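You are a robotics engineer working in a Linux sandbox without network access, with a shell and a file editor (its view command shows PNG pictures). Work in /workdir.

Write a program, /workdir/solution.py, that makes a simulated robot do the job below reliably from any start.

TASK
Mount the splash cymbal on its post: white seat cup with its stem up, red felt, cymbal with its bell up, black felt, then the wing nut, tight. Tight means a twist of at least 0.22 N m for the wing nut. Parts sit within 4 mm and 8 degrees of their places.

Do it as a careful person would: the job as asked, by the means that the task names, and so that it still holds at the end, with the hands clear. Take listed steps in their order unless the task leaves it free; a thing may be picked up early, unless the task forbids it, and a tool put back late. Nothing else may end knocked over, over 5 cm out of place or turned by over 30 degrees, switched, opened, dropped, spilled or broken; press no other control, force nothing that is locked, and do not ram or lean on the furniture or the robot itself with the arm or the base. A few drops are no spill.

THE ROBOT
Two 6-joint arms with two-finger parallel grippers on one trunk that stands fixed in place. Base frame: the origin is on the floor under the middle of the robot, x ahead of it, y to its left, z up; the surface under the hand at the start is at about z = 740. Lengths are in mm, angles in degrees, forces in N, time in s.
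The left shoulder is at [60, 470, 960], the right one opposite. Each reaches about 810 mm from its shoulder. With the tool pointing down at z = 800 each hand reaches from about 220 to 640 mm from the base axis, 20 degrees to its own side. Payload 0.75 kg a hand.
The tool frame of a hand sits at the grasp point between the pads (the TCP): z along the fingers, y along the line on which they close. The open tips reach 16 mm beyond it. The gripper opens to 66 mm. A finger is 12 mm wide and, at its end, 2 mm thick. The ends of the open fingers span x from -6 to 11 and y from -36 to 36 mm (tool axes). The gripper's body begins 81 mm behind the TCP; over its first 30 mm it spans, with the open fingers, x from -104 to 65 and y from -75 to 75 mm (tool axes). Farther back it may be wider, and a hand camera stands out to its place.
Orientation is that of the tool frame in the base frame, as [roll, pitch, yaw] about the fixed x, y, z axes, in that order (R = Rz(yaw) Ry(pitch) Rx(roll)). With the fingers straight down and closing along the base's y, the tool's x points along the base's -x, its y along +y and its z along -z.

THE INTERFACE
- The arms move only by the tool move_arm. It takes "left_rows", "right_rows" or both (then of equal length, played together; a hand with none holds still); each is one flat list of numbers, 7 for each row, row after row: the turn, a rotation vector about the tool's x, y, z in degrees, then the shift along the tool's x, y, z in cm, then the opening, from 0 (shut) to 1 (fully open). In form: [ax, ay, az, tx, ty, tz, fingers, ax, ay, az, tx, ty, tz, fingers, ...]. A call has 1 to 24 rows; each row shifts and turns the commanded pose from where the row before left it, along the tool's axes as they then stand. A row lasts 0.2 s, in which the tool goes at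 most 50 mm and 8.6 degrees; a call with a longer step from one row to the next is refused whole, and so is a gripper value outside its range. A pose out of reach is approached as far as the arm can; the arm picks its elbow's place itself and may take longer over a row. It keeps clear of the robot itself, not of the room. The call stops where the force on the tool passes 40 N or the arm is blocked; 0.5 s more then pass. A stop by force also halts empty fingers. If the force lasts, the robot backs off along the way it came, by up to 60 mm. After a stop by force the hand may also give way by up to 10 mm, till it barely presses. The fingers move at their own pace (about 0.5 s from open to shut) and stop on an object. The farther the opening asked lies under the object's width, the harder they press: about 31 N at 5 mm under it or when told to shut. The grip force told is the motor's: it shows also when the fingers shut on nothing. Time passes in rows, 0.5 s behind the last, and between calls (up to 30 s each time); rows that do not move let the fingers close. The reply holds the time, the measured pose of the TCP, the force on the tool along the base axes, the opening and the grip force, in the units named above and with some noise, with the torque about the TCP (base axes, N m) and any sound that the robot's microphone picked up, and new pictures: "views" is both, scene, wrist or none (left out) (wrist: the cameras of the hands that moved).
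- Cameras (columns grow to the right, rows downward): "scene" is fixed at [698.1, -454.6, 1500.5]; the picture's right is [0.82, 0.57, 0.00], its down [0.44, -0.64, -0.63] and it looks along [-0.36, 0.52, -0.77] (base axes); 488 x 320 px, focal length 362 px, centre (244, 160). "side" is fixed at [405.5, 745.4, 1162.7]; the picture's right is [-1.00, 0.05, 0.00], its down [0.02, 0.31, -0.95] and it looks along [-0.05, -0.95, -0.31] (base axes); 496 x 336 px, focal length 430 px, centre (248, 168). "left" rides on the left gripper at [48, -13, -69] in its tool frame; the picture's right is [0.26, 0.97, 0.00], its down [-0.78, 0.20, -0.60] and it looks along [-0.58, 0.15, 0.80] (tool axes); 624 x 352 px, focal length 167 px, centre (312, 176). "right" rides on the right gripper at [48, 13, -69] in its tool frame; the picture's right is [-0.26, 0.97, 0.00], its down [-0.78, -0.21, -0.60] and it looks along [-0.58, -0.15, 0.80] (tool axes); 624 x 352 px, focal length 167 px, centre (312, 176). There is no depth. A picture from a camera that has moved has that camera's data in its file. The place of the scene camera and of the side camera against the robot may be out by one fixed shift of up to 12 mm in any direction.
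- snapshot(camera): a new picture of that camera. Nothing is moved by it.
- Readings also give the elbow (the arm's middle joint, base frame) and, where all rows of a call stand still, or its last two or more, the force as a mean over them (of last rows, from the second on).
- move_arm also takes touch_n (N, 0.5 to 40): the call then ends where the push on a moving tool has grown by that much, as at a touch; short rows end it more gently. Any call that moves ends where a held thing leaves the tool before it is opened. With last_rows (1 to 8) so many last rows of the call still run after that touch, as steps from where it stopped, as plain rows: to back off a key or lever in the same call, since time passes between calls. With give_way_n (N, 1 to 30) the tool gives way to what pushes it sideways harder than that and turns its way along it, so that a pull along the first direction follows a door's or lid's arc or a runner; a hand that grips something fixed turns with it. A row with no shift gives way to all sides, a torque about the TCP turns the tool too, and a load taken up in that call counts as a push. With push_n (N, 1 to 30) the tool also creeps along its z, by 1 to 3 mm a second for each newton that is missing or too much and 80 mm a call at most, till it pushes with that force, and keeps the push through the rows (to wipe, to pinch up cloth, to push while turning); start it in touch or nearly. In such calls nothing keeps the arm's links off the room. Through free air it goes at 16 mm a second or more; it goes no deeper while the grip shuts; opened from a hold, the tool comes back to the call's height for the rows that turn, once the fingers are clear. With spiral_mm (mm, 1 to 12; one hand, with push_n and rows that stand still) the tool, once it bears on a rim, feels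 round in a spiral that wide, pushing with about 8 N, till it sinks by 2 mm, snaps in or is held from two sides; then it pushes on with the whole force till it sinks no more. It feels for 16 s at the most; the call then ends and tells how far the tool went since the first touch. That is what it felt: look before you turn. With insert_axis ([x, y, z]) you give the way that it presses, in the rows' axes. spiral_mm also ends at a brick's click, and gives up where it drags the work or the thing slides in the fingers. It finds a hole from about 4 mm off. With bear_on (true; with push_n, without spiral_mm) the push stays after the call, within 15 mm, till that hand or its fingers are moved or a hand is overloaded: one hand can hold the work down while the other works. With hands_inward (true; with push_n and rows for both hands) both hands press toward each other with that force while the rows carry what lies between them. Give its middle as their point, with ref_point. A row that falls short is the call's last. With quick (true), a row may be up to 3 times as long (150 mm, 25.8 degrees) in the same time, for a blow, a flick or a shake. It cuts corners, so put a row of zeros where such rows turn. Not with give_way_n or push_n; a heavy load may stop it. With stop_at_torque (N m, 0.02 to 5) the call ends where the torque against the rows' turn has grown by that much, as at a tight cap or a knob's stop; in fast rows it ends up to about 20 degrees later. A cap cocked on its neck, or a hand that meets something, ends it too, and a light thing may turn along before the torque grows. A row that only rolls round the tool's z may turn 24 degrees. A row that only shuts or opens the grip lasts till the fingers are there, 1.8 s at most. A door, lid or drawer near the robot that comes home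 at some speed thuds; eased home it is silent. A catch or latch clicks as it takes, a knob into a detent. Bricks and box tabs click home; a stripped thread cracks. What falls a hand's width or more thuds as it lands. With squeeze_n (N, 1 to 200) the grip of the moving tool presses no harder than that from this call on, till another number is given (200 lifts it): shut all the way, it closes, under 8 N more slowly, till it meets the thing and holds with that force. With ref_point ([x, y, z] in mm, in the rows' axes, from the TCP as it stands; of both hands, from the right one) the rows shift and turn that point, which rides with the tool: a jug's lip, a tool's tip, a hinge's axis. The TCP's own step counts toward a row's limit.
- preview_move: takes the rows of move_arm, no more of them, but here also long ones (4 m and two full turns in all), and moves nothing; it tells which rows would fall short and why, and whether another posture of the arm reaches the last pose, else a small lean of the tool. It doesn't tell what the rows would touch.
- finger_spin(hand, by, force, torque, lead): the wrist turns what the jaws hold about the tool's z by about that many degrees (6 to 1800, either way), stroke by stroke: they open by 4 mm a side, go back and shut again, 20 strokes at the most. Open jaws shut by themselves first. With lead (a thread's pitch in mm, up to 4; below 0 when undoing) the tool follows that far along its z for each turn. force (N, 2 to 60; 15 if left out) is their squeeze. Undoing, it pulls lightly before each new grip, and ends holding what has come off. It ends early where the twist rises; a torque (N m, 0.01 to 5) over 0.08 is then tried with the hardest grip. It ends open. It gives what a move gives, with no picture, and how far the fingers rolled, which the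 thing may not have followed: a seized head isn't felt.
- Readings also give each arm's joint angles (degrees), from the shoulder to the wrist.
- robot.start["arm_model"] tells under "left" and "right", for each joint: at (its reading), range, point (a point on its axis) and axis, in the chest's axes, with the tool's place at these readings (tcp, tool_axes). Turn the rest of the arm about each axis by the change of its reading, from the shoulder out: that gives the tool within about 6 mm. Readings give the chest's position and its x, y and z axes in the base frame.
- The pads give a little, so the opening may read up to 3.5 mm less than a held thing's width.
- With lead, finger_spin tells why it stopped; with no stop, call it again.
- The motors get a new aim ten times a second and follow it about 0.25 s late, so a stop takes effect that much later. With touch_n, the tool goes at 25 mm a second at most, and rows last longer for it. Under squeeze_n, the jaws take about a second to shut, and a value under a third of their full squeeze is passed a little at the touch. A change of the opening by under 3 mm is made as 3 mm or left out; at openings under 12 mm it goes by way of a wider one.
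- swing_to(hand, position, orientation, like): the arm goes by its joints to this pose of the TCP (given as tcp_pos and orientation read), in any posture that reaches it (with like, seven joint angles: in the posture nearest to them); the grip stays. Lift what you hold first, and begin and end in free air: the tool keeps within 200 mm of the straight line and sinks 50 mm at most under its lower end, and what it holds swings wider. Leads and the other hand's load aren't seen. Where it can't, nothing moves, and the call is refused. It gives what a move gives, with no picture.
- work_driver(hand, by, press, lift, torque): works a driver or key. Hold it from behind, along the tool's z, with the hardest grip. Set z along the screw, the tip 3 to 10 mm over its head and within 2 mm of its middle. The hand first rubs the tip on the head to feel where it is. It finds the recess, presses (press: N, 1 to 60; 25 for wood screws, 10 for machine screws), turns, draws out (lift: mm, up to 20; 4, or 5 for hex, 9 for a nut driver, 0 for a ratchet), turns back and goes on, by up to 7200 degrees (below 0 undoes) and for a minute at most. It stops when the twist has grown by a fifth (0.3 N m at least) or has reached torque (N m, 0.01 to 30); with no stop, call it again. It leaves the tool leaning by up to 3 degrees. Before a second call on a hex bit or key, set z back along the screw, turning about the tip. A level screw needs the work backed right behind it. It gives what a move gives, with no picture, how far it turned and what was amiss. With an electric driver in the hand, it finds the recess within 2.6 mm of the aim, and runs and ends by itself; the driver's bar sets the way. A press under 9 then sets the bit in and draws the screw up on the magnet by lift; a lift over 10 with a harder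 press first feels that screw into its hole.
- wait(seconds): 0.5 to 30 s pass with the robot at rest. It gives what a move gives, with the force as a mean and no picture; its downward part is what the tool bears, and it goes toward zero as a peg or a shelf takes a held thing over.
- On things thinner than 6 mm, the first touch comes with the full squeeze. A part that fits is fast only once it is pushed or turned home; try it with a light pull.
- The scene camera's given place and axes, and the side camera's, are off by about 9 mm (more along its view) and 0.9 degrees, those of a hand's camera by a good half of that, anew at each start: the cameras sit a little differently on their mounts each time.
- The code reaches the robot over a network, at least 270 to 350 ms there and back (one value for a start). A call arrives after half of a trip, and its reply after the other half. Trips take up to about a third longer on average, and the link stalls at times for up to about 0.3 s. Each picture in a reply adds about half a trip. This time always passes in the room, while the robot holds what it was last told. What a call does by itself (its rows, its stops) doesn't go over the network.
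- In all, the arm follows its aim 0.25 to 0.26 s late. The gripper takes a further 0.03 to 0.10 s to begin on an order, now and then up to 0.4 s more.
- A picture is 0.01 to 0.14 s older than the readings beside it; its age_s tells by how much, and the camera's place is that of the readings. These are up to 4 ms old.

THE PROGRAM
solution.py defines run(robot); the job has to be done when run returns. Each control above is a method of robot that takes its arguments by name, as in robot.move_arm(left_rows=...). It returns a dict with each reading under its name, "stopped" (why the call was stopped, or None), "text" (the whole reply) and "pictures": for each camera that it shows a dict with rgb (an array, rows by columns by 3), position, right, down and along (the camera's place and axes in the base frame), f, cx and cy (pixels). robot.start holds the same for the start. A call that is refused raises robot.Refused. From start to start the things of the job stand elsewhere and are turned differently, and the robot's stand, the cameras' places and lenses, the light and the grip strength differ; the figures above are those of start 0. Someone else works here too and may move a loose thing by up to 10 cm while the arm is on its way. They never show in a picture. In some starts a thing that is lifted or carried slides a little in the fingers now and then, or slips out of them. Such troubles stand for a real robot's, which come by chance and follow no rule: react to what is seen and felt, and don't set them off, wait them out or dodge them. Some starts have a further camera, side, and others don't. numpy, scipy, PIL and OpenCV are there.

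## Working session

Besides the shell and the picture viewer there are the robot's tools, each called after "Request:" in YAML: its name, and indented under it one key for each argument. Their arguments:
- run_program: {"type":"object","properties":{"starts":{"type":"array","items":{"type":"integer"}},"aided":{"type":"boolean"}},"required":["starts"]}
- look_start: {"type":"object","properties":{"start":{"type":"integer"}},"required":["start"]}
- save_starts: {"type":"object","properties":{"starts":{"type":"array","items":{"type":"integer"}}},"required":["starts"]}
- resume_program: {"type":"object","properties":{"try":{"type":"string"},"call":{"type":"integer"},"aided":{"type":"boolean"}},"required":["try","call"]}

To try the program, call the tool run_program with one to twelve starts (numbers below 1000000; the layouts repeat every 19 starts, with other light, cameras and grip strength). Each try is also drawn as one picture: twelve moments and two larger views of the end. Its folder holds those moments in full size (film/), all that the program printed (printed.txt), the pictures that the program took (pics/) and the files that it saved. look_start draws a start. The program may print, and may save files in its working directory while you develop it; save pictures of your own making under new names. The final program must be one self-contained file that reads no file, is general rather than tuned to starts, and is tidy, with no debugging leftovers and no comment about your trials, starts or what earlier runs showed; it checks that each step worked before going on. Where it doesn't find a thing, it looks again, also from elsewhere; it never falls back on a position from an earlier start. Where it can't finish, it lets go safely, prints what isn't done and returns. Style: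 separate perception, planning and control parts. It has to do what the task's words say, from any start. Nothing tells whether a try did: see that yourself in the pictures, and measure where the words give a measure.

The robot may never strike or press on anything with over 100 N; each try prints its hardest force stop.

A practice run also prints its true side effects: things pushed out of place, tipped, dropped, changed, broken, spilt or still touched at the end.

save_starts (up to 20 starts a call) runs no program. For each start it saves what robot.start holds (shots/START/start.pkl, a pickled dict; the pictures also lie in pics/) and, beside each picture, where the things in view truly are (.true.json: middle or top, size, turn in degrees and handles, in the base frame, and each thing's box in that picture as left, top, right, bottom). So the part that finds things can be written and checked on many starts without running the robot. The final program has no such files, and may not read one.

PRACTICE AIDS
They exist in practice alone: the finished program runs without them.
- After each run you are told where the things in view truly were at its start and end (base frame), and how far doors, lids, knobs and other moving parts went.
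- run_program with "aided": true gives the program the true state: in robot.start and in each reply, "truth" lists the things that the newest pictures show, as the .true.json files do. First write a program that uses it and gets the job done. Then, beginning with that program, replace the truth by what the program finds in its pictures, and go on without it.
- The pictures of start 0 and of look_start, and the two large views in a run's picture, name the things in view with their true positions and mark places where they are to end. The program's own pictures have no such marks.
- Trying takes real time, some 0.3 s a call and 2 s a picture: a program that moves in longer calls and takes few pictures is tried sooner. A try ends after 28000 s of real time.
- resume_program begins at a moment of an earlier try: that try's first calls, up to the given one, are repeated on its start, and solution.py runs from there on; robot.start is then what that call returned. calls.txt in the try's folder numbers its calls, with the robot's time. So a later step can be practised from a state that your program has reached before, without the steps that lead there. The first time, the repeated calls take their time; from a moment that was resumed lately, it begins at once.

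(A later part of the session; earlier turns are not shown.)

View /workdir/v/a.png

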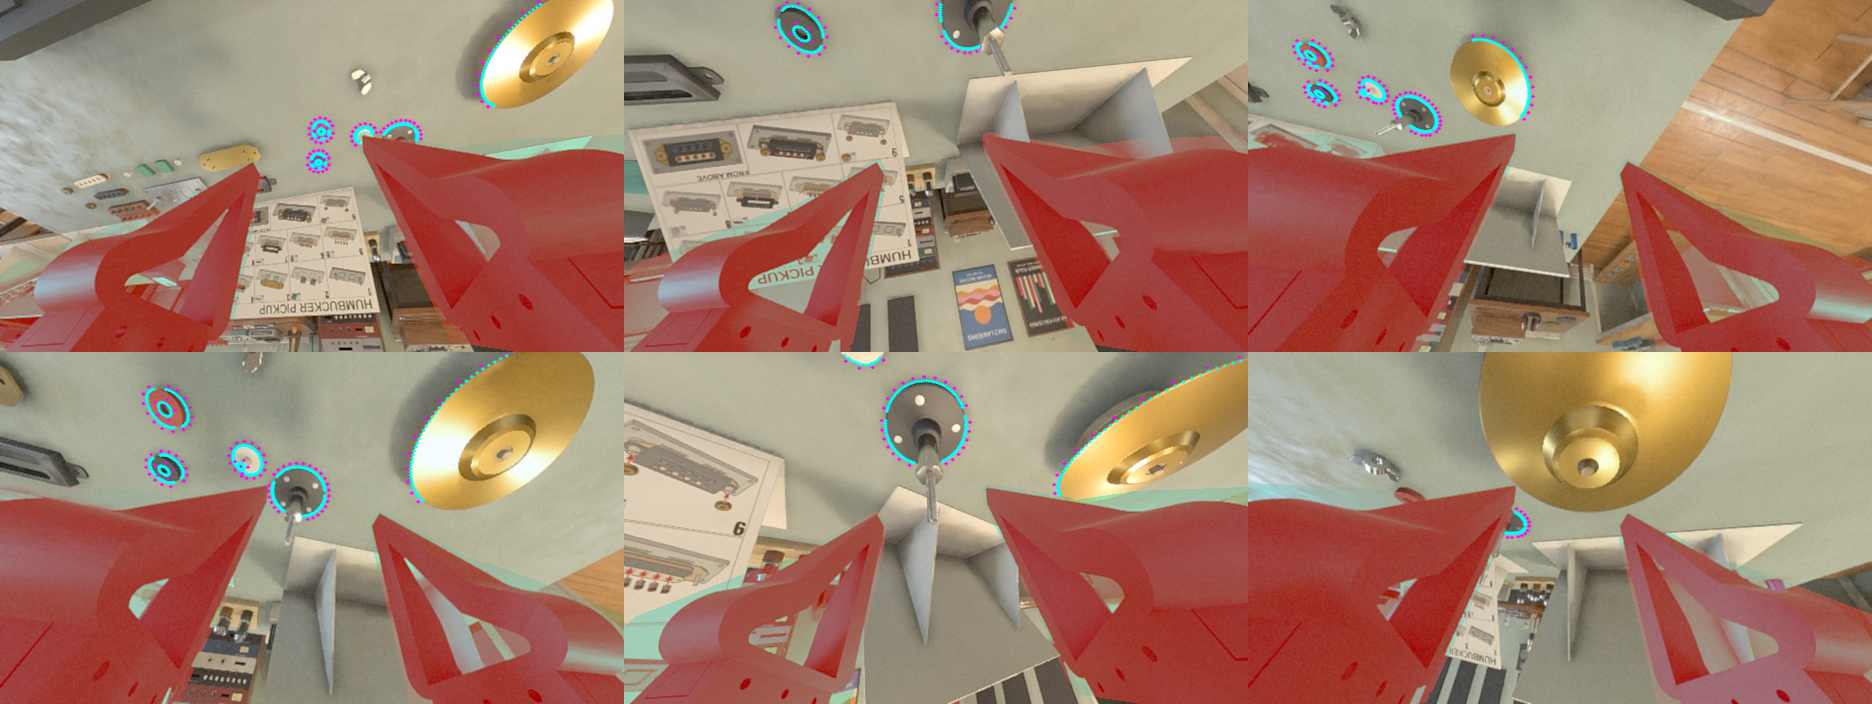

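```bash
cd /workdir; ls -la . src dev runs; cat src/a_geometry.py
```

```text
.:
total 60
drwxr-xr-x  9 agent agent  4096 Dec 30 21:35 .
drwxr-xr-x 22 root  root   4096 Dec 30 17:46 ..
drwxr-xr-x  2 agent agent  4096 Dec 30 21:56 dev
drwxr-xr-x  2 agent agent  4096 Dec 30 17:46 pics
-rw-r--r--  1 agent agent  1529 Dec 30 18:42 postpos.py
-rw-r--r--  1 agent agent   402 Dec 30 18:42 posts.json
drwxr-xr-x 11 agent agent  4096 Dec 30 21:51 runs
drwxr-xr-x 21 agent agent  4096 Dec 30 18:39 shots
-rw-r--r--  1 agent agent 10744 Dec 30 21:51 solution.py
drwxr-xr-x  2 agent agent  4096 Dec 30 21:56 src
drwxr-xr-x  3 agent agent  4096 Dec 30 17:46 start0
-rw-r--r--  1 agent agent   598 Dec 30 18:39 survey.py
drwxr-xr-x  2 agent agent  4096 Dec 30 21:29 v

dev:
total 68
drwxr-xr-x 2 agent agent 4096 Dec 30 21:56 .
drwxr-xr-x 9 agent agent 4096 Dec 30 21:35 ..
-rw-r--r-- 1 agent agent 4163 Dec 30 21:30 cal1.py
-rw-r--r-- 1 agent agent 2585 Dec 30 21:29 cal2.py
-rw-r--r-- 1 agent agent 2843 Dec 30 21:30 cal3.py
-rw-r--r-- 1 agent agent  916 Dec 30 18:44 e1.py
-rw-r--r-- 1 agent agent 1234 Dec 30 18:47 e2.py
-rw-r--r-- 1 agent agent  680 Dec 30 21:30 e3.py
-rw-r--r-- 1 agent agent 1595 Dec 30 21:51 e4.py
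-rw-r--r-- 1 agent agent 4009 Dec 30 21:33 fing.py
-rw-r--r-- 1 agent agent 2626 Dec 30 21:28 fit.py
-rw-r--r-- 1 agent agent 1076 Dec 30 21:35 fr.py
-rw-r--r-- 1 agent agent 1076 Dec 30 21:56 ld.py
-rw-r--r-- 1 agent agent 3748 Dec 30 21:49 lib.py
-rw-r--r-- 1 agent agent 1750 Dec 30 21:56 t1.py
-rw-r--r-- 1 agent agent 1151 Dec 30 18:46 view.py

runs:
total 44
drwxr-xr-x 11 agent agent 4096 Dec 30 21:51 .
drwxr-xr-x  9 agent agent 4096 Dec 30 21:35 ..
drwxr-xr-x  4 agent agent 4096 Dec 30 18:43 002_start0
drwxr-xr-x  4 agent agent 4096 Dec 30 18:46 003_start0
drwxr-xr-x  4 agent agent 4096 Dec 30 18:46 003_start10
drwxr-xr-x  4 agent agent 4096 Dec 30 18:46 003_start6
drwxr-xr-x  4 agent agent 4096 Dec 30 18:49 004_start10
drwxr-xr-x  4 agent agent 4096 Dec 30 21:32 005_start5
drwxr-xr-x  4 agent agent 4096 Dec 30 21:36 006_start0
drwxr-xr-x  4 agent agent 4096 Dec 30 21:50 007_start0
drwxr-xr-x  4 agent agent 4096 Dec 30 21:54 008_start0

src:
total 36
drwxr-xr-x 2 agent agent  4096 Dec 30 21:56 .
drwxr-xr-x 9 agent agent  4096 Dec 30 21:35 ..
-rw-r--r-- 1 agent agent  5401 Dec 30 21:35 a_geometry.py
-rw-r--r-- 1 agent agent 19600 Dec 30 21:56 b_perception.py
"""Mount a splash cymbal on its post: seat cup, red felt, cymbal, black felt, wing nut.

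Parts of this file, in order: geometry, perception, planning, control, the job.
Lengths are in mm and angles in degrees; a pose is a 4 x 4 matrix.
"""
from dataclasses import dataclass
from itertools import product

import cv2
import numpy as np
from scipy.spatial.transform import Rotation

# ======================================================================================
# Geometry
# ======================================================================================

X, Y, Z = np.eye(3)
SIDES = ("left", "right")
TABLE = 740.0
FULL_OPENING = 66.0


def norm(v):
    return np.linalg.norm(v, axis=-1)


def unit(v):
    v = np.asarray(v, float)
    return v / (norm(v)[..., None] + 1e-12)


def wrap(angle, period=360.0):
    return (angle + period / 2) % period - period / 2


def rot(vector):
    return cv2.Rodrigues(np.radians(np.asarray(vector, float)))[0]


def rotvec(R):
    return Rotation.from_matrix(R).as_rotvec(degrees=True)


def pose(R=np.eye(3), p=(0, 0, 0)):
    T = np.eye(4)
    T[:3, :3], T[:3, 3] = R, p
    return T


def shift(p):
    return pose(p=p)


def inv(T):
    return pose(T[:3, :3].T, -T[:3, :3].T @ T[:3, 3])


def apply(T, points):
    return np.asarray(points, float) @ T[:3, :3].T + T[:3, 3]


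def turn_about(point, vector):
    R = rot(vector)
    return pose(R, point - R @ point)


def nudge(T, step):
    """T turned about its own origin by step[:3] and shifted by step[3:], in the outer axes."""
    return pose(rot(step[:3]) @ T[:3, :3], T[:3, 3] + step[3:])


def gap(T, goal):
    """The step that nudges T to goal."""
    return np.r_[rotvec(goal[:3, :3] @ T[:3, :3].T), goal[:3, 3] - T[:3, 3]]


def heading_of(v):
    return np.degrees(np.arctan2(v[1], v[0]))


def direction(heading):
    return rot(Z * heading) @ X


def angle_between(a, b):
    return np.degrees(np.arccos(np.clip(unit(a) @ unit(b), -1, 1)))


def hand_axes(heading, tilt=0.0, roll=0.0):
    """Fingers down, then raised by tilt toward heading, then rolled about themselves."""
    return rot(Z * heading) @ rot(-Y * tilt) @ np.diag([-1.0, 1.0, -1.0]) @ rot(Z * roll)


class Kinematics:
    """One arm: waist, shoulder, elbow and a spherical wrist, as the robot's model gives them."""

    JOINTS = [0, 1, 3, 4, 5, 6]

    def __init__(self, model, chest):
        pick = lambda key: np.array(model[key], float)[self.JOINTS]
        self.at, self.range = pick("at"), pick("range")
        self.points, self.axes = pick("point") + chest, unit(pick("axis"))
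        R = Rotation.from_matrix(np.transpose(model["tool_axes"])).as_matrix()
        self.tool = pose(R, np.add(model["tcp"], chest))
        self.shoulder, elbow, wrist = self.points[[1, 2, 4]]
        self.upper, self.fore = norm(elbow - self.shoulder), norm(wrist - elbow)
        self.wrist_in_tool = apply(inv(self.tool), wrist)
        pitch = np.cross(Z, wrist - self.shoulder)
        self.signs = np.sign((self.axes * [Z, pitch, pitch, wrist - elbow, pitch, R[:, 2]]).sum(1))
        self.zero = self.at - self.signs * self._angles(self.tool, np.sign(self.at[4]))

    def chain(self, q):
        """The tool's pose, and a point and the direction of each joint's axis."""
        T, points, axes = np.eye(4), [], []
        for point, axis, turn in zip(self.points, self.axes, q - self.at):
            points.append(apply(T, point))
            axes.append(T[:3, :3] @ axis)
            T = T @ turn_about(point, axis * turn)
        return T @ self.tool, np.array(points), np.array(axes)

    def forward(self, q):
        return self.chain(q)[0]

    def jacobian(self, q):
        """The tool's step (as in nudge) for one degree of each joint."""
        T, points, axes = self.chain(q)
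        return np.vstack([axes.T, np.radians(np.cross(axes, T[:3, 3] - points)).T])

    def slack(self, T):
        """How much farther the wrist could go from the shoulder."""
        return self.upper + self.fore - norm(apply(T, self.wrist_in_tool) - self.shoulder)

    def _angles(self, T, bend):
        w = apply(T, self.wrist_in_tool) - self.shoulder
        a, b, d = self.upper, self.fore, min(norm(w), self.upper + self.fore)
        rise = np.arctan2(w[2], norm(w[:2]))
        upper = np.degrees(rise + np.arccos(np.clip((a * a + d * d - b * b) / (2 * a * d), -1, 1)))
        fore = np.degrees(rise - np.arccos(np.clip((b * b + d * d - a * a) / (2 * b * d), -1, 1)))
        M = (rot(Z * heading_of(w)) @ rot(-Y * fore)).T @ np.c_[T[:3, 2], T[:3, 1], -T[:3, 0]]
        roll = np.arctan2(bend * M[1, 0], -bend * M[2, 0])
        pitch = bend * np.arccos(np.clip(M[0, 0], -1, 1))
        spin = np.arctan2(bend * M[0, 1], bend * M[0, 2])
        return np.r_[heading_of(w), -upper, upper - fore, np.degrees([roll, pitch, spin])]

    def inverse(self, T, near):
        """The joint angles for T that lie nearest to near; they may exceed the joints' range."""
        options = [near + wrap(self.zero + self.signs * self._angles(T, bend) - near) for bend in (1, -1)]
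        return min(options, key=lambda q: abs(q - near).sum())

    def postures(self, T):
        return [wrap(self.zero + self.signs * self._angles(T, bend)) for bend in (1, -1)]

    def leeway(self, q):
        """How far the joints are from their ends."""
        return min((q - self.range[:, 0]).min(), (self.range[:, 1] - q).min())
```

```bash
cd /workdir; cat src/b_perception.py
```

```text
# ======================================================================================
# Perception: pictures and the shapes seen in them
# ======================================================================================

POST, CUP, RED, CYMBAL, BLACK, NUT = "post", "seat cup", "red felt", "cymbal", "black felt", "wing nut"


class Picture:
    """One camera's picture; pose is where the camera is believed to have been."""

    def __init__(self, data):
        self.rgb = data["rgb"].astype(np.float32)
        self.f = data["f"]
        self.centre = np.array([data["cx"], data["cy"]]) - 0.5
        self.size = np.array(self.rgb.shape[1::-1])
        R = Rotation.from_matrix(np.c_[data["right"], data["down"], data["along"]]).as_matrix()
        self.pose = pose(R, data["position"])
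        self.free = np.ones(self.rgb.shape[:2], np.uint8)
        r, g, b = np.moveaxis(np.log(cv2.GaussianBlur(self.rgb, (0, 0), 0.8) + 10), 2, 0)
        self.cues = {"red": r - g, "dark": -g, "white": 2.5 * r - g, "gold": 2.2 * r - g - 0.6 * b}

    def project(self, points, camera=None):
        local = apply(inv(self.pose if camera is None else camera), points)
        return self.centre + self.f * local[..., :2] / np.maximum(local[..., 2:], 1e-3)

    def ray(self, pixel):
        return unit(self.pose[:3, :3] @ np.r_[(pixel - self.centre) / self.f, 1])

    def shows(self, pixels, border=3):
        inside = ((pixels >= border) & (pixels < self.size - 1 - border)).all(-1)
        u, v = np.moveaxis(np.clip(np.round(pixels), 0, self.size - 1).astype(int), -1, 0)
        return inside & (self.free[v, u] > 0)

    def cover(self, points, margin=2):
        """Mark the convex hull of the points as hiding what lies behind it."""
        hull = cv2.convexHull(np.clip(self.project(points), -5000, 5000).round().astype(np.int32))
        cv2.fillConvexPoly(self.free, hull, 0)
        cv2.polylines(self.free, [hull], True, 0, 2 * margin + 1)

    def normals(self, points, tangents, camera=None):
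        """The pixels of points on an edge, and the edge's normals there."""
        pixels = self.project(points, camera)
        along = unit(self.project(points + 0.05 * tangents, camera) - pixels)
        return pixels, np.c_[-along[:, 1], along[:, 0]]

    def trace(self, pixels, normals, reach):
        """The strongest edge near each pixel along its normal: where it is, and its contrast."""
        steps = np.arange(-reach - 1, reach + 1.01, 0.25)
        line = pixels[:, None] + steps[:, None] * normals[:, None]
        across = np.c_[-normals[:, 1], normals[:, 0]][:, None]
        colours = sum(sample(self.rgb, line + k * across, cv2.INTER_CUBIC) for k in (-0.7, 0, 0.7)) / 3
        slope, steps = norm(colours[:, 6:] - colours[:, :-6]), steps[4:-4]
        before, middle, after = slope[:, :-2], slope[:, 1:-1], slope[:, 2:]
        peaks = (middle >= before) & (middle > after)
        best = np.arange(len(pixels)), np.argmax(peaks * middle * np.exp(-0.5 * (steps / reach) ** 2), 1)
        bend = np.minimum(before[best] - 2 * middle[best] + after[best], -1e-6)
        offset = steps[best[1]] + np.clip(0.125 * (before[best] - after[best]) / bend, -0.2, 0.2)
        return pixels + offset[:, None] * normals, middle[best] * peaks.any(1)

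    def contrast(self, cue, pixels, normals, width=2.0):
        """By how much the cue is stronger inside an outline than outside, from -1 to 1."""
        image = self.cues[cue]
        step = sample(image, pixels - width * normals) - sample(image, pixels + width * normals)
        return np.clip(step / 0.4, -1, 1)


def sample(image, pixels, method=cv2.INTER_LINEAR):
    grid = pixels.reshape(-1, pixels.shape[-2], 2).astype(np.float32)
    values = [cv2.remap(image, part, None, method, borderMode=cv2.BORDER_REPLICATE)
              for part in np.array_split(grid, 1 + len(grid) // 30000)]
    return np.concatenate(values).reshape(pixels.shape[:-1] + image.shape[2:])


def grid(reach, step, dimensions):
    axis = np.arange(-np.ceil(reach / step), np.ceil(reach / step) + 1) * step
    return np.stack(np.meshgrid(*[axis] * dimensions), -1).reshape(-1, dimensions)


def ring(radius, z=0.0, count=16):
    angles = np.arange(count) * 2 * np.pi / count
    return np.c_[radius * np.cos(angles), radius * np.sin(angles), np.full(count, float(z))]


def behind(points, eye, solids):
    """Which points are hidden from the eye by upright cylinders (radius, foot, top)."""
    sight, hidden = eye - points, np.zeros(len(points), bool)
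    rise = np.where(abs(sight[:, 2]) < 1e-6, 1e-6, sight[:, 2])
    nearest = -(points[:, :2] * sight[:, :2]).sum(1) / (norm(sight[:, :2]) ** 2 + 1e-9)
    for radius, foot, top in solids:
        ends = np.clip([(foot + 0.05 - points[:, 2]) / rise, (top - 0.05 - points[:, 2]) / rise], 0, 1)
        t = np.clip(nearest, ends.min(0), ends.max(0))
        hidden |= (ends[0] != ends[1]) & (norm(points[:, :2] + t[:, None] * sight[:, :2]) < radius - 0.02)
    return hidden


@dataclass
class Shape:
    """A round thing, with its origin in the middle of its underside.

    solids are cylinders (radius, foot, top). rims are circles (radius, height, which) that show as
    edges: "near" and "far" halves and "whole" ones bound the thing, "inner" ones lie within it.
    """
    cue: str
    solids: list
    rims: list

    @property
    def radius(self):
        return max(solid[0] for solid in self.solids)

    @property
    def height(self):
        return max(solid[2] for solid in self.solids)

    def outline(self, eye):
        """Visible edge points, their tangents, and which of them bound the thing."""
        points, bounding = [], []
        for radius, z, which in self.rims:
            circle = ring(radius, z, int(np.clip(3 * radius, 20, 120)))
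            facing = (circle[:, :2] @ eye[:2] / radius - radius) / norm(eye - [0, 0, z])
            keep = {"near": facing > 0.03, "far": facing < -0.03}.get(which, np.ones(len(circle), bool))
            points.append(circle[keep & ~behind(circle, eye, self.solids)])
            bounding.append(np.full(len(points[-1]), which != "inner"))
        points = np.vstack(points)
        return points, np.cross(Z, points) / norm(points[:, :2])[:, None], np.concatenate(bounding)

    def hull(self):
        return np.vstack([ring(radius, z) for radius, *ends in self.solids for z in ends])


def felt_shape(cue):
    return Shape(cue, [(18.7, 0, 12)], [(18.7, 0, "near"), (18.7, 12, "far"), (6.8, 12, "inner")])


SHAPES = {
    POST: Shape("dark", [(41.9, 0, 4.7), (13, 0, 20), (12, 0, 76), (4.2, 0, 128)],
                [(41.9, 0, "near"), (41.9, 4.7, "far")]),
    CUP: Shape("white", [(20, 0, 7.4), (6, 0, 32)], [(20, 7.4, "whole"), (4.1, 32, "inner")]),
    RED: felt_shape("red"),
    BLACK: felt_shape("dark"),
    CYMBAL: Shape("gold", [(76, 0, 1), (55, 0, 5), (28, 0, 14), (19, 0, 20)], [(76, 0.7, "whole")]),
}
RESTING_HEIGHT = {POST: 0, CUP: 0, RED: 0, BLACK: 0, NUT: 0, CYMBAL: 44}


def visible_outline(picture, name, T, others=(), camera=None):
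    """The outline of a thing at pose T, without what the hand or other things hide."""
    eye = (picture.pose if camera is None else camera)[:3, 3]
    local_eye = apply(inv(T), eye)
    points, tangents, bounding = SHAPES[name].outline(local_eye)
    points, tangents = apply(T, points), tangents @ T[:3, :3].T * np.sign(local_eye[2])
    keep = picture.shows(picture.project(points, camera))
    for other, place in others:
        keep &= ~behind(apply(inv(place), points), apply(inv(place), eye), SHAPES[other].solids)
    return points[keep], tangents[keep], bounding[keep]


def robust_step(residual, jacobian, scale, sigma, information, error):
    """One Gauss-Newton step against outliers; error is the estimate's distance from its prior."""
    weight = 1 / (1 + (residual / scale) ** 2) / sigma ** 2
    hessian = information + jacobian.T @ (jacobian * weight[:, None])
    return -np.linalg.solve(hessian, jacobian.T @ (weight * residual) + information @ error), hessian


def fit_pose(picture, outline, start, prior, spread, reaches=(3, 2, 1.5, 1.5)):
    """Refine a rigid thing's pose so that its edges lie on the picture's.

    outline(T) gives edge points and tangents; spread is the prior's, as in nudge. Returns the pose
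    and the share of the outline that has an edge on it.
    """
    T, share = start, 0.0
    for reach in reaches:
        points, tangents = outline(T)[:2]
        if len(points) < 8:
            return T, 0.0
        pixels, normals = picture.normals(points, tangents)
        found, strength = picture.trace(pixels, normals, reach)
        local, good = apply(inv(T), points), strength > 14
        miss = lambda P: ((picture.project(apply(P, local)) - found) * normals).sum(1) * good
        for _ in range(3):
            residual = miss(T)
            jacobian = np.transpose([miss(nudge(T, 0.01 * step)) - residual for step in np.eye(6)]) / 0.01
            step = robust_step(residual, jacobian, reach / 4, 0.5, np.diag(np.power(spread, -2.0)), gap(prior, T))[0]
            T = nudge(T, step)
        share = np.mean(good & (abs(miss(T)) < 0.6))
    return T, share


# ======================================================================================
# Perception: the fingers
# ======================================================================================

# Corners of one finger in the tool frame, with y measured from its pad.
FINGER_EDGES = [((8.0, 0.1, 16.1), (-1.65, 0.0, 16.0), np.linspace(0.2, 0.8, 6)),
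                ((-1.65, 0.0, 16.0), (-18.1, 4.55, -30.0), np.linspace(0.08, 1, 20)),
                ((13.0, 12.35, -8.0), (8.0, 1.95, 16.1), np.linspace(0, 0.92, 20))]
FINGER_HULLS = [[(8, 0, 16), (8, 2, 16), (-1.7, 0, 16), (-1.7, 2, 16), (-28, 7, -58), (20, 7, -45),
                 (16, 19, -23), (-25, 40, -50)],
                [(21, 6, -30), (21, 41, -42), (19, 30, -30), (27, 6, -50), (27, 42, -50), (-28, 7, -60), (-28, 42, -60),
                 (24, 6, -70), (24, 42, -70)]]


def both_fingers(points, opening):
    points = np.add(points, Y * opening / 2)
    return points, points * [1, -1, 1]


def finger_outline(opening):
    points = np.vstack([np.add(a, np.outer(t, np.subtract(b, a))) for a, b, t in FINGER_EDGES])
    tangents = np.vstack([np.tile(unit(np.subtract(b, a)), (len(t), 1)) for a, b, t in FINGER_EDGES])
    return np.vstack(both_fingers(points, opening)), np.vstack([tangents, tangents * [-1, 1, -1]])


def find_fingers(picture, tool, opening):
    """The pose of the fingers that the picture shows near the pose read, and how well it fits."""
    points, tangents = finger_outline(opening)
    outline = lambda T: (apply(T, points), tangents @ T[:3, :3].T)
    normals = picture.normals(*outline(tool))[1]
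    shifts = grid(15, 1.5, 3)
    pixels = picture.project(outline(tool)[0] + shifts[:, None])
    best = shifts[np.argmax(picture.contrast("dark", pixels, normals).mean(1))]
    return fit_pose(picture, outline, shift(best) @ tool, tool, [0.4] * 3 + [5] * 3, (4, 3, 2, 1.5))


# ======================================================================================
# Perception: where the hands and the things truly are
# ======================================================================================

class World:
    """A Kalman filter for the errors of each arm's readings and the places of the round things.

    An arm's errors are: joint offsets (6), sag under gravity (4), the pose of its foot (6), the
    pose of its fingers (6), and a small remainder (6) that changes as the arm moves.
    """

    ARM_SPREAD = np.r_[0.7, 1, 1, 1.8, 1.8, 2.2, [0.2] * 4, 0.5, 0.5, 0.3, 6, 6, 5,
                       0.6, 0.6, 1.5, 1.5, 1.5, 1.5, [0.15] * 3, [0.5] * 3]
    REMAINDER = slice(22, 28)

    def __init__(self, kinematics):
        count = len(self.ARM_SPREAD)
        self.kinematics = kinematics
        self.slots = {side: np.arange(count) + count * i for i, side in enumerate(SIDES)}
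        self.slots.update({name: np.arange(2) + 2 * count + 2 * i for i, name in enumerate(SHAPES)})
        self.state = np.zeros(2 * count + 2 * len(SHAPES))
        self.covariance = np.diag(np.r_[self.ARM_SPREAD, self.ARM_SPREAD, np.ones(2 * len(SHAPES))] ** 2)
        self.standing = set()
        self.mount = {}
        self.last_look = {}

    def put(self, name, xy, spread):
        """Note that a thing rests at about xy, whatever was known of it before."""
        slot = self.slots[name]
        self.state[slot] = xy[:2]
        self.covariance[slot, :] = self.covariance[:, slot] = 0
        self.covariance[slot, slot] = spread ** 2
        self.standing.add(name)

    def place(self, name, state=None):
        xy = (self.state if state is None else state)[self.slots[name]]
        return shift([*xy, TABLE + RESTING_HEIGHT[name]])

    def places(self, without=None, state=None):
        return [(name, self.place(name, state)) for name in sorted(self.standing - {without})]

    @staticmethod
    def _gravity_torques(tool, points, axes):
        """About shoulder, elbow, forearm and wrist, in N m."""
        weights = [(8, points[1:3].mean(0), 1), (4, 0.7 * points[2] + 0.3 * points[4], 2),
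                   (4, 0.3 * points[2] + 0.7 * points[4], 3), (8, apply(tool, [-8, 0, -110]), 4)]
        return np.array([sum(w * np.cross(Z, at - points[j]) @ axes[j] for w, at, link in weights if link >= j)
                         for j in (1, 2, 3, 4)]) / 1000

    def _model(self, side, read, q, errors):
        """The fingers' true pose, and its step (as in nudge) for each of the errors."""
        _, points, axes = self.kinematics[side].chain(q)
        torques = self._gravity_torques(read, points, axes)
        offsets = errors[:6] + np.r_[0, errors[6:10] * torques, 0]
        T = shift(errors[13:16]) @ turn_about(points[0], errors[10:13])
        for point, axis, offset in zip(points, axes, offsets):
            T = T @ turn_about(point, axis * offset)
        T = nudge(T @ read @ pose(rot(errors[16:19]), errors[19:22]), errors[self.REMAINDER])
        turns = lambda point, axis: np.c_[axis, np.radians(np.cross(axis, T[:3, 3] - point))].T
        joints, slides = turns(points, axes), np.eye(6)[:, 3:]
        return T, np.hstack([joints, joints[:, 1:5] * torques, turns(points[0], np.eye(3)), slides,
                             np.kron(np.eye(2), T[:3, :3]), np.eye(6)])

    def true_pose(self, side, read, q):
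        return self._model(side, read, q, self.state[self.slots[side]])[0]

    def reading_for(self, side, goal, q):
        """The joint angles near q that the arm reads when its fingers truly are at goal."""
        arm, read = self.kinematics[side], goal
        for _ in range(4):
            q = arm.inverse(read, q)
            read = read @ inv(self.true_pose(side, read, q)) @ goal
        return arm.inverse(read, q), read

    def _let_remainder_change(self, side, read):
        step = gap(self.last_look.get(side, read), read)
        kept = np.exp(-0.02 - norm(step[:3]) / 30 - norm(step[3:]) / 120)
        slot = self.slots[side][self.REMAINDER]
        self.state[slot] *= kept
        self.covariance[slot, :] *= kept
        self.covariance[:, slot] *= kept
        self.covariance[slot, slot] += (1 - kept ** 2) * self.ARM_SPREAD[self.REMAINDER] ** 2
        self.last_look[side] = read

    def _linearise(self, picture, side, read, q, state, marks):
        """Residuals and Jacobian of marks: (name, points on it, pixels found, normals)."""
        tool, by_error = self._model(side, read, q, state[self.slots[side]])
        residuals, rows = [], []
        for name, local, found, normals in marks:
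            points = apply(self.place(name, state), local)
            miss = lambda T: ((picture.project(points, T @ self.mount[side]) - found) * normals).sum(1)
            residuals.append(miss(tool))
            by_step = np.transpose([miss(nudge(tool, 0.01 * s)) - residuals[-1] for s in np.eye(6)]) / 0.01
            rows.append(np.zeros((len(points), len(state))))
            rows[-1][:, self.slots[side]] = by_step @ by_error
            rows[-1][:, self.slots[name]] = -by_step[:, 3:5]
        return np.concatenate(residuals), np.vstack(rows)

    def _spot(self, picture, side, read, q, name):
        """Search for a thing's outline around its expected place; None if too little is in view."""
        T = self.place(name)
        points, tangents, bounding = visible_outline(picture, name, T, self.places(name))
        points, tangents = points[bounding], tangents[bounding]
        if len(points) < 24 or norm(np.ptp(picture.project(points), axis=0)) < 14:
            return None
        middle = np.tile(points.mean(0) - T[:3, 3], (2, 1))
        jacobian = self._linearise(picture, side, read, q, self.state, [(name, middle, 0, np.eye(2))])[1]
        reach = np.clip(3 * np.sqrt(np.trace(jacobian @ self.covariance @ jacobian.T)), 3, 36)
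        pixels, normals = picture.normals(points, tangents)
        shifts = grid(reach, 1, 2)
        width = 1.8 + 0.01 * min(reach, 15) * np.sqrt(norm(np.ptp(pixels, axis=0)))
        moved = pixels + shifts[:, None]
        scores = (picture.contrast(SHAPES[name].cue, moved, normals, width) * picture.shows(moved)).mean(1)
        found = picture.project(apply(T, middle)) + shifts[np.argmax(scores)]
        return scores.max(), (name, middle, found, np.eye(2))

    def observe(self, picture, side, read, q):
        """Learn from a hand camera's picture. Returns, for each thing in view, whether it is there."""
        self._let_remainder_change(side, read)
        camera = lambda state: self._model(side, read, q, state[self.slots[side]])[0] @ self.mount[side]
        picture.pose = camera(self.state)
        spots = {name: self._spot(picture, side, read, q, name) for name in sorted(self.standing)}
        there = {name: spot[0] > 0.5 for name, spot in spots.items() if spot}
        marks = [spots[name][1] for name in there if there[name]]
        if not marks:
            return there
        information, state = np.linalg.inv(self.covariance), self.state.copy()
        for scale in (20, 6, 3):
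            residual, jacobian = self._linearise(picture, side, read, q, state, marks)
            state += robust_step(residual, jacobian, scale, 1.0, information, state - self.state)[0]
        for reach in (3, 2, 1.5):
            picture.pose, marks = camera(state), []
            for name in [name for name in there if there[name]]:
                T = self.place(name, state)
                points, tangents, _ = visible_outline(picture, name, T, self.places(name, state))
                if len(points) < 12:
                    continue
                pixels, normals = picture.normals(points, tangents)
                found, strength = picture.trace(pixels, normals, reach)
                good = strength > 14
                if reach < 2 and np.mean(good & (norm(found - pixels) < 0.8)) < 0.5:
                    there[name] = False
                elif good.any():
                    marks.append((name, points[good] - T[:3, 3], found[good], normals[good]))
            if not marks:
                picture.pose = camera(self.state)
                return there
            for _ in range(2):
                residual, jacobian = self._linearise(picture, side, read, q, state, marks)
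                step, hessian = robust_step(residual, jacobian, reach / 3, 0.7, information, state - self.state)
                state += step
        self.state, self.covariance = state, np.linalg.inv(hessian)
        picture.pose = camera(state)
        return there
```

```bash
cd /workdir; cat dev/lib.py dev/view.py dev/ld.py dev/t1.py; cat solution.py | head -80
```

```text
import pickle, json, time, numpy as np
from scipy.spatial.transform import Rotation as Rot
np.set_printoptions(precision=2,suppress=True,linewidth=200)
Z=np.array([0,0,1.])
def rot(v): return Rot.from_rotvec(np.asarray(v,float),degrees=True).as_matrix()
def pose(R=np.eye(3),p=(0,0,0)):
    T=np.eye(4); T[:3,:3]=R; T[:3,3]=p; return T
def inv(T): return pose(T[:3,:3].T,-T[:3,:3].T@T[:3,3])
def rv(R): return Rot.from_matrix(R).as_rotvec(degrees=True)
def meas(r,s): return pose(Rot.from_euler('xyz',r[s+'_orientation'],degrees=True).as_matrix(),r[s+'_tcp_pos'])
DOWN=np.diag([-1.,1,-1])
def ori(head,tilt=0,roll=0):
    "fingers lean toward heading by tilt; roll about tool z"
    return rot([0,0,head])@rot([0,-tilt,0])@DOWN@rot([0,0,roll])
SH={'left':np.array([60,470,960.]),'right':np.array([60,-470,960.])}
def heading(s,p): return np.degrees(np.arctan2(p[1]-SH[s][1],p[0]-SH[s][0]))
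LOG=[]
class Arm:
    def __init__(s,robot,side):
        s.robot=robot; s.side=side; s.r=robot.start; s.cmd=meas(s.r,side); s.open=s.r[side+'_opening']/66; s.open=min(1,s.open)
    @property
    def T(s): return meas(s.r,s.side)
    @property
    def F(s): return np.array(s.r.get(s.side+'_mean force',s.r[s.side+'_contact_force']))
    def call(s,rows,**kw):
        kw.setdefault('views','none')
        s.r=s.robot.move_arm(**{s.side+'_rows':[float(x) for r in rows for x in r]},**kw)
        return s.r
    def rows(s,goal,step=30,turn=6,n=1):
        D=inv(s.cmd)@goal; w=rv(D[:3,:3])
        n=max(n,int(np.ceil(max(np.linalg.norm(D[:3,3])/step,np.linalg.norm(w)/turn))))
        out=[]; prev=np.eye(4)
        for i in range(1,n+1):
            cur=pose(rot(w*i/n),D[:3,3]*i/n); d=inv(prev)@cur; prev=cur
            out.append([*rv(d[:3,:3]),*(d[:3,3]/10),s.open])
        return out
    def go(s,goal,step=30,turn=6,n=1,hold=0,**kw):
        rows=s.rows(goal,step,turn,n)+[[0]*6+[s.open]]*hold
        for i in range(0,len(rows),24):
            r=s.call(rows[i:i+24],**kw)
            if r['stopped']:
                print('STOP',r['stopped']); s.cmd=s.T; return r
        s.cmd=goal.copy(); return r
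    def err(s,goal):
        T=s.T; return goal[:3,3]-T[:3,3], rv(goal[:3,:3]@T[:3,:3].T)
    def settle(s,goal,tol=1.0,it=6,gain=0.8):
        for i in range(it):
            dp,dw=s.err(goal)
            if np.linalg.norm(dp)<tol and np.linalg.norm(dw)<tol: break
            s.go(pose(rot(dw*gain)@s.cmd[:3,:3],s.cmd[:3,3]+gain*dp),hold=2)
    def grip(s,o,**kw):
        s.open=o; return s.call([[0]*6+[o]]*3,**kw)
    def swing(s,goal,**kw):
        s.r=s.robot.swing_to(hand=s.side,position=goal[:3,3].tolist(),orientation=Rot.from_matrix(goal[:3,:3]).as_euler('xyz',degrees=True).tolist(),**kw); s.cmd=goal.copy()
    def look(s,tag='',cam=None):
        r=s.robot.snapshot(camera=cam or s.side); p=r['pictures'][cam or s.side]
        LOG.append(dict(tag=tag,side=s.side,cam=cam or s.side,pic=p,r={k:v for k,v in s.r.items() if k!='pictures'},cmd=s.cmd.copy(),truth=r.get('truth')))
        s.truth=r.get('truth'); return p
    def show(s,tag=''):
        r=s.r; k=s.side
        print(tag,'t',r['t'],'p',r[k+'_tcp_pos'],'o',r[k+'_orientation'],'F',s.F,'M',r[k+'_ft_torque'],'open',r[k+'_opening'],r[k+'_grip_force'],'q',r[k+'_joint angles'],'stop',r['stopped'])
def save(robot):
    pickle.dump(dict(start=robot.start,log=LOG),open('log.pkl','wb'))
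def thing(truth,name):
    return [t for t in truth if t['name']==name][0]
import builtins
_f=open('dev.txt','w')
def print(*a,**k): builtins.print(*a,**k,file=_f,flush=True)
POSTS={0:(509,-68),1:(535,104),2:(505,-62),3:(532,-47),4:(514,-64),5:(568,112),6:(502,-35),7:(489,-59),8:(501,114),9:(512,-49),10:(496,37),11:(556,15),12:(489,256),15:(500,47),16:(512,9),17:(511,37),18:(527,82)}
import pickle,cv2,numpy as np,sys
def load(run): return pickle.load(open(f'/workdir/runs/{run}/log.pkl','rb'))
def grid(ims,cols,name='v/a.png',scale=1):
    ims=[cv2.resize(i,None,fx=scale,fy=scale,interpolation=cv2.INTER_CUBIC if scale>=1 else cv2.INTER_AREA) if scale!=1 else i for i in ims]
    h=max(i.shape[0] for i in ims); w=max(i.shape[1] for i in ims)
    ims=[np.pad(i,((0,h-i.shape[0]),(0,w-i.shape[1]),(0,0))) for i in ims]
    while len(ims)%cols: ims.append(ims[0]*0)
    cv2.imwrite('/workdir/'+name,np.vstack([np.hstack(ims[i:i+cols]) for i in range(0,len(ims),cols)])[:,:,::-1])
def label(im,t,s=0.6):
    im=np.ascontiguousarray(im).copy(); cv2.putText(im,str(t),(4,18),0,s,(0,0,0),3);cv2.putText(im,str(t),(4,18),0,s,(255,255,0),1); return im
def proj(p,X):
    X=np.asarray(X,float)-p['position']; d=X@p['along']
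    return np.stack([p['cx']+p['f']*(X@p['right'])/d,p['cy']+p['f']*(X@p['down'])/d],-1)
def crop(im,c,half,k):
    hw,hh=(half,half) if np.isscalar(half) else half
    M=np.array([[k,0,k*(hw-c[0]+.5)-.5],[0,k,k*(hh-c[1]+.5)-.5]],float)
    return cv2.warpAffine(im,M,(int(2*hw*k),int(2*hh*k)),flags=cv2.INTER_CUBIC)
import glob,pickle
for _f in sorted(glob.glob('/workdir/src/[a-d]*.py')): exec(compile(open(_f).read(),_f,'exec'))
from view import load,label,crop
from view import grid as montage
np.set_printoptions(precision=2,suppress=True,linewidth=220)
TN={'seat cup':CUP,'red cymbal felt':RED,'black cymbal felt':BLACK,'splash cymbal':CYMBAL,'wing nut':NUT}
POSTS={0:(510,-50),1:(510,100),2:(510,-50),3:(510,-50),4:(510,-50),5:(560,100),6:(510,-50),7:(510,-50),8:(510,100),9:(510,-50),10:(510,50),11:(560,0),12:(489,256),13:(510,50),14:(510,-50),15:(510,50),16:(510,0),17:(510,50),18:(510,50)}
def readpose(r,s): return pose(Rotation.from_euler('xyz',r[s+'_orientation'],degrees=True).as_matrix(),r[s+'_tcp_pos'])
def u8(pic,g=1): return (255*(np.clip(pic.rgb,0,255)/255)**g).astype(np.uint8)
def dots(im,uv,c,half,k,col=(0,255,255)):
    hw,hh=(half,half) if np.isscalar(half) else half
    for u in np.reshape(uv,(-1,2)):
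        if abs(u).max()<2000: cv2.circle(im,(int(round(((u[0]-c[0]+hw+.5)*k-.5)*4)),int(round(((u[1]-c[1]+hh+.5)*k-.5)*4))),4,col,-1,cv2.LINE_AA,2)
    return im
from ld import *
import time
def replay(runs,st,verbose=True):
    D=load(runs[0]); S=D['start']
    K={s:Kinematics(S['arm_model'][s],np.array([0,0,960.])) for s in SIDES}; W=World(K)
    rng=np.random.default_rng(0)
    for t in S['truth']:
        if t['name'] in TN and TN[t['name']]!=NUT: W.put(TN[t['name']],np.array(t['centre'][:2])+rng.normal(0,8,2),12)
    W.put(POST,np.array(POSTS[st])+rng.normal(0,8,2),12)
    nom={}
    for s in SIDES:
        p=Picture(S['pictures'][s]); T,sh=find_fingers(p,readpose(S,s),S[s+'_opening']); W.mount[s]=inv(T)@p.pose; nom[s]=inv(readpose(S,s))@p.pose
        if verbose: print(s,W.mount[s][:3,3],sh)
    out=[]
    for e in sum([load(r)['log'] for r in runs],[]):
        s=e['side']; p=Picture(e['pic']); read=p.pose@inv(nom[s]); q=K[s].inverse(read,np.array(e['r'][s+'_joint angles'])[K[s].JOINTS])
        T0=W.true_pose(s,read,q); p.pose=T0@W.mount[s]
        for h in FINGER_HULLS:
            for f in both_fingers(h,e['r'][s+'_opening']): p.cover(apply(T0,f))
        t0=time.time(); there=W.observe(p,s,read,q)
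        if verbose: print(s[0],e['tag'],gap(T0,W.true_pose(s,read,q)),''.join(k[0].upper() if v else k[0] for k,v in there.items()),round(time.time()-t0,2))
        out.append((e,p,dict(W.places())))
    return W,out
if __name__=='__main__':
    W,out=replay(['003_start10','004_start10'],10)
    print({n:T[:2,3] for n,T in W.places()})
    ims=[]
    for e,p,pl in [out[i] for i in (0,1,23,24,58,63)]:
        im=u8(p,.6); im[p.free==0,0]=160
        for n,T in pl.items():
            pts,tg,b=visible_outline(p,n,T); uv,nn=p.normals(pts,tg); dots(im,uv,(312,176),(312,176),1); dots(im,uv[::4]+4*nn[::4],(312,176),(312,176),1,(255,0,255))
        ims.append(im)
    montage(ims,3)
"""Mount a splash cymbal on its post: seat cup, red felt, cymbal, black felt, wing nut.

Parts of this file, in order: geometry, perception, planning, control, the job.
Lengths are in mm and angles in degrees; a pose is a 4 x 4 matrix.
"""
from dataclasses import dataclass
from itertools import product

import cv2
import numpy as np
from scipy.spatial.transform import Rotation

# ======================================================================================
# Geometry
# ======================================================================================

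X, Y, Z = np.eye(3)
SIDES = ("left", "right")
TABLE = 740.0
FULL_OPENING = 66.0


def norm(v):
    return np.linalg.norm(v, axis=-1)


def unit(v):
    v = np.asarray(v, float)
    return v / (norm(v)[..., None] + 1e-12)


def wrap(angle, period=360.0):
    return (angle + period / 2) % period - period / 2


def rot(vector):
    return cv2.Rodrigues(np.radians(np.asarray(vector, float)))[0]


def rotvec(R):
    return Rotation.from_matrix(R).as_rotvec(degrees=True)


def pose(R=np.eye(3), p=(0, 0, 0)):
    T = np.eye(4)
    T[:3, :3], T[:3, 3] = R, p
    return T


def shift(p):
    return pose(p=p)


def inv(T):
    return pose(T[:3, :3].T, -T[:3, :3].T @ T[:3, 3])


def apply(T, points):
    return np.asarray(points, float) @ T[:3, :3].T + T[:3, 3]


def turn_about(point, vector):
    R = rot(vector)
    return pose(R, point - R @ point)


def nudge(T, step):
    """T turned about its own origin by step[:3] and shifted by step[3:], in the outer axes."""
    return pose(rot(step[:3]) @ T[:3, :3], T[:3, 3] + step[3:])


def gap(T, goal):
    """The step that nudges T to goal."""
    return np.r_[rotvec(goal[:3, :3] @ T[:3, :3].T), goal[:3, 3] - T[:3, 3]]


def heading_of(v):
    return np.degrees(np.arctan2(v[1], v[0]))
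```

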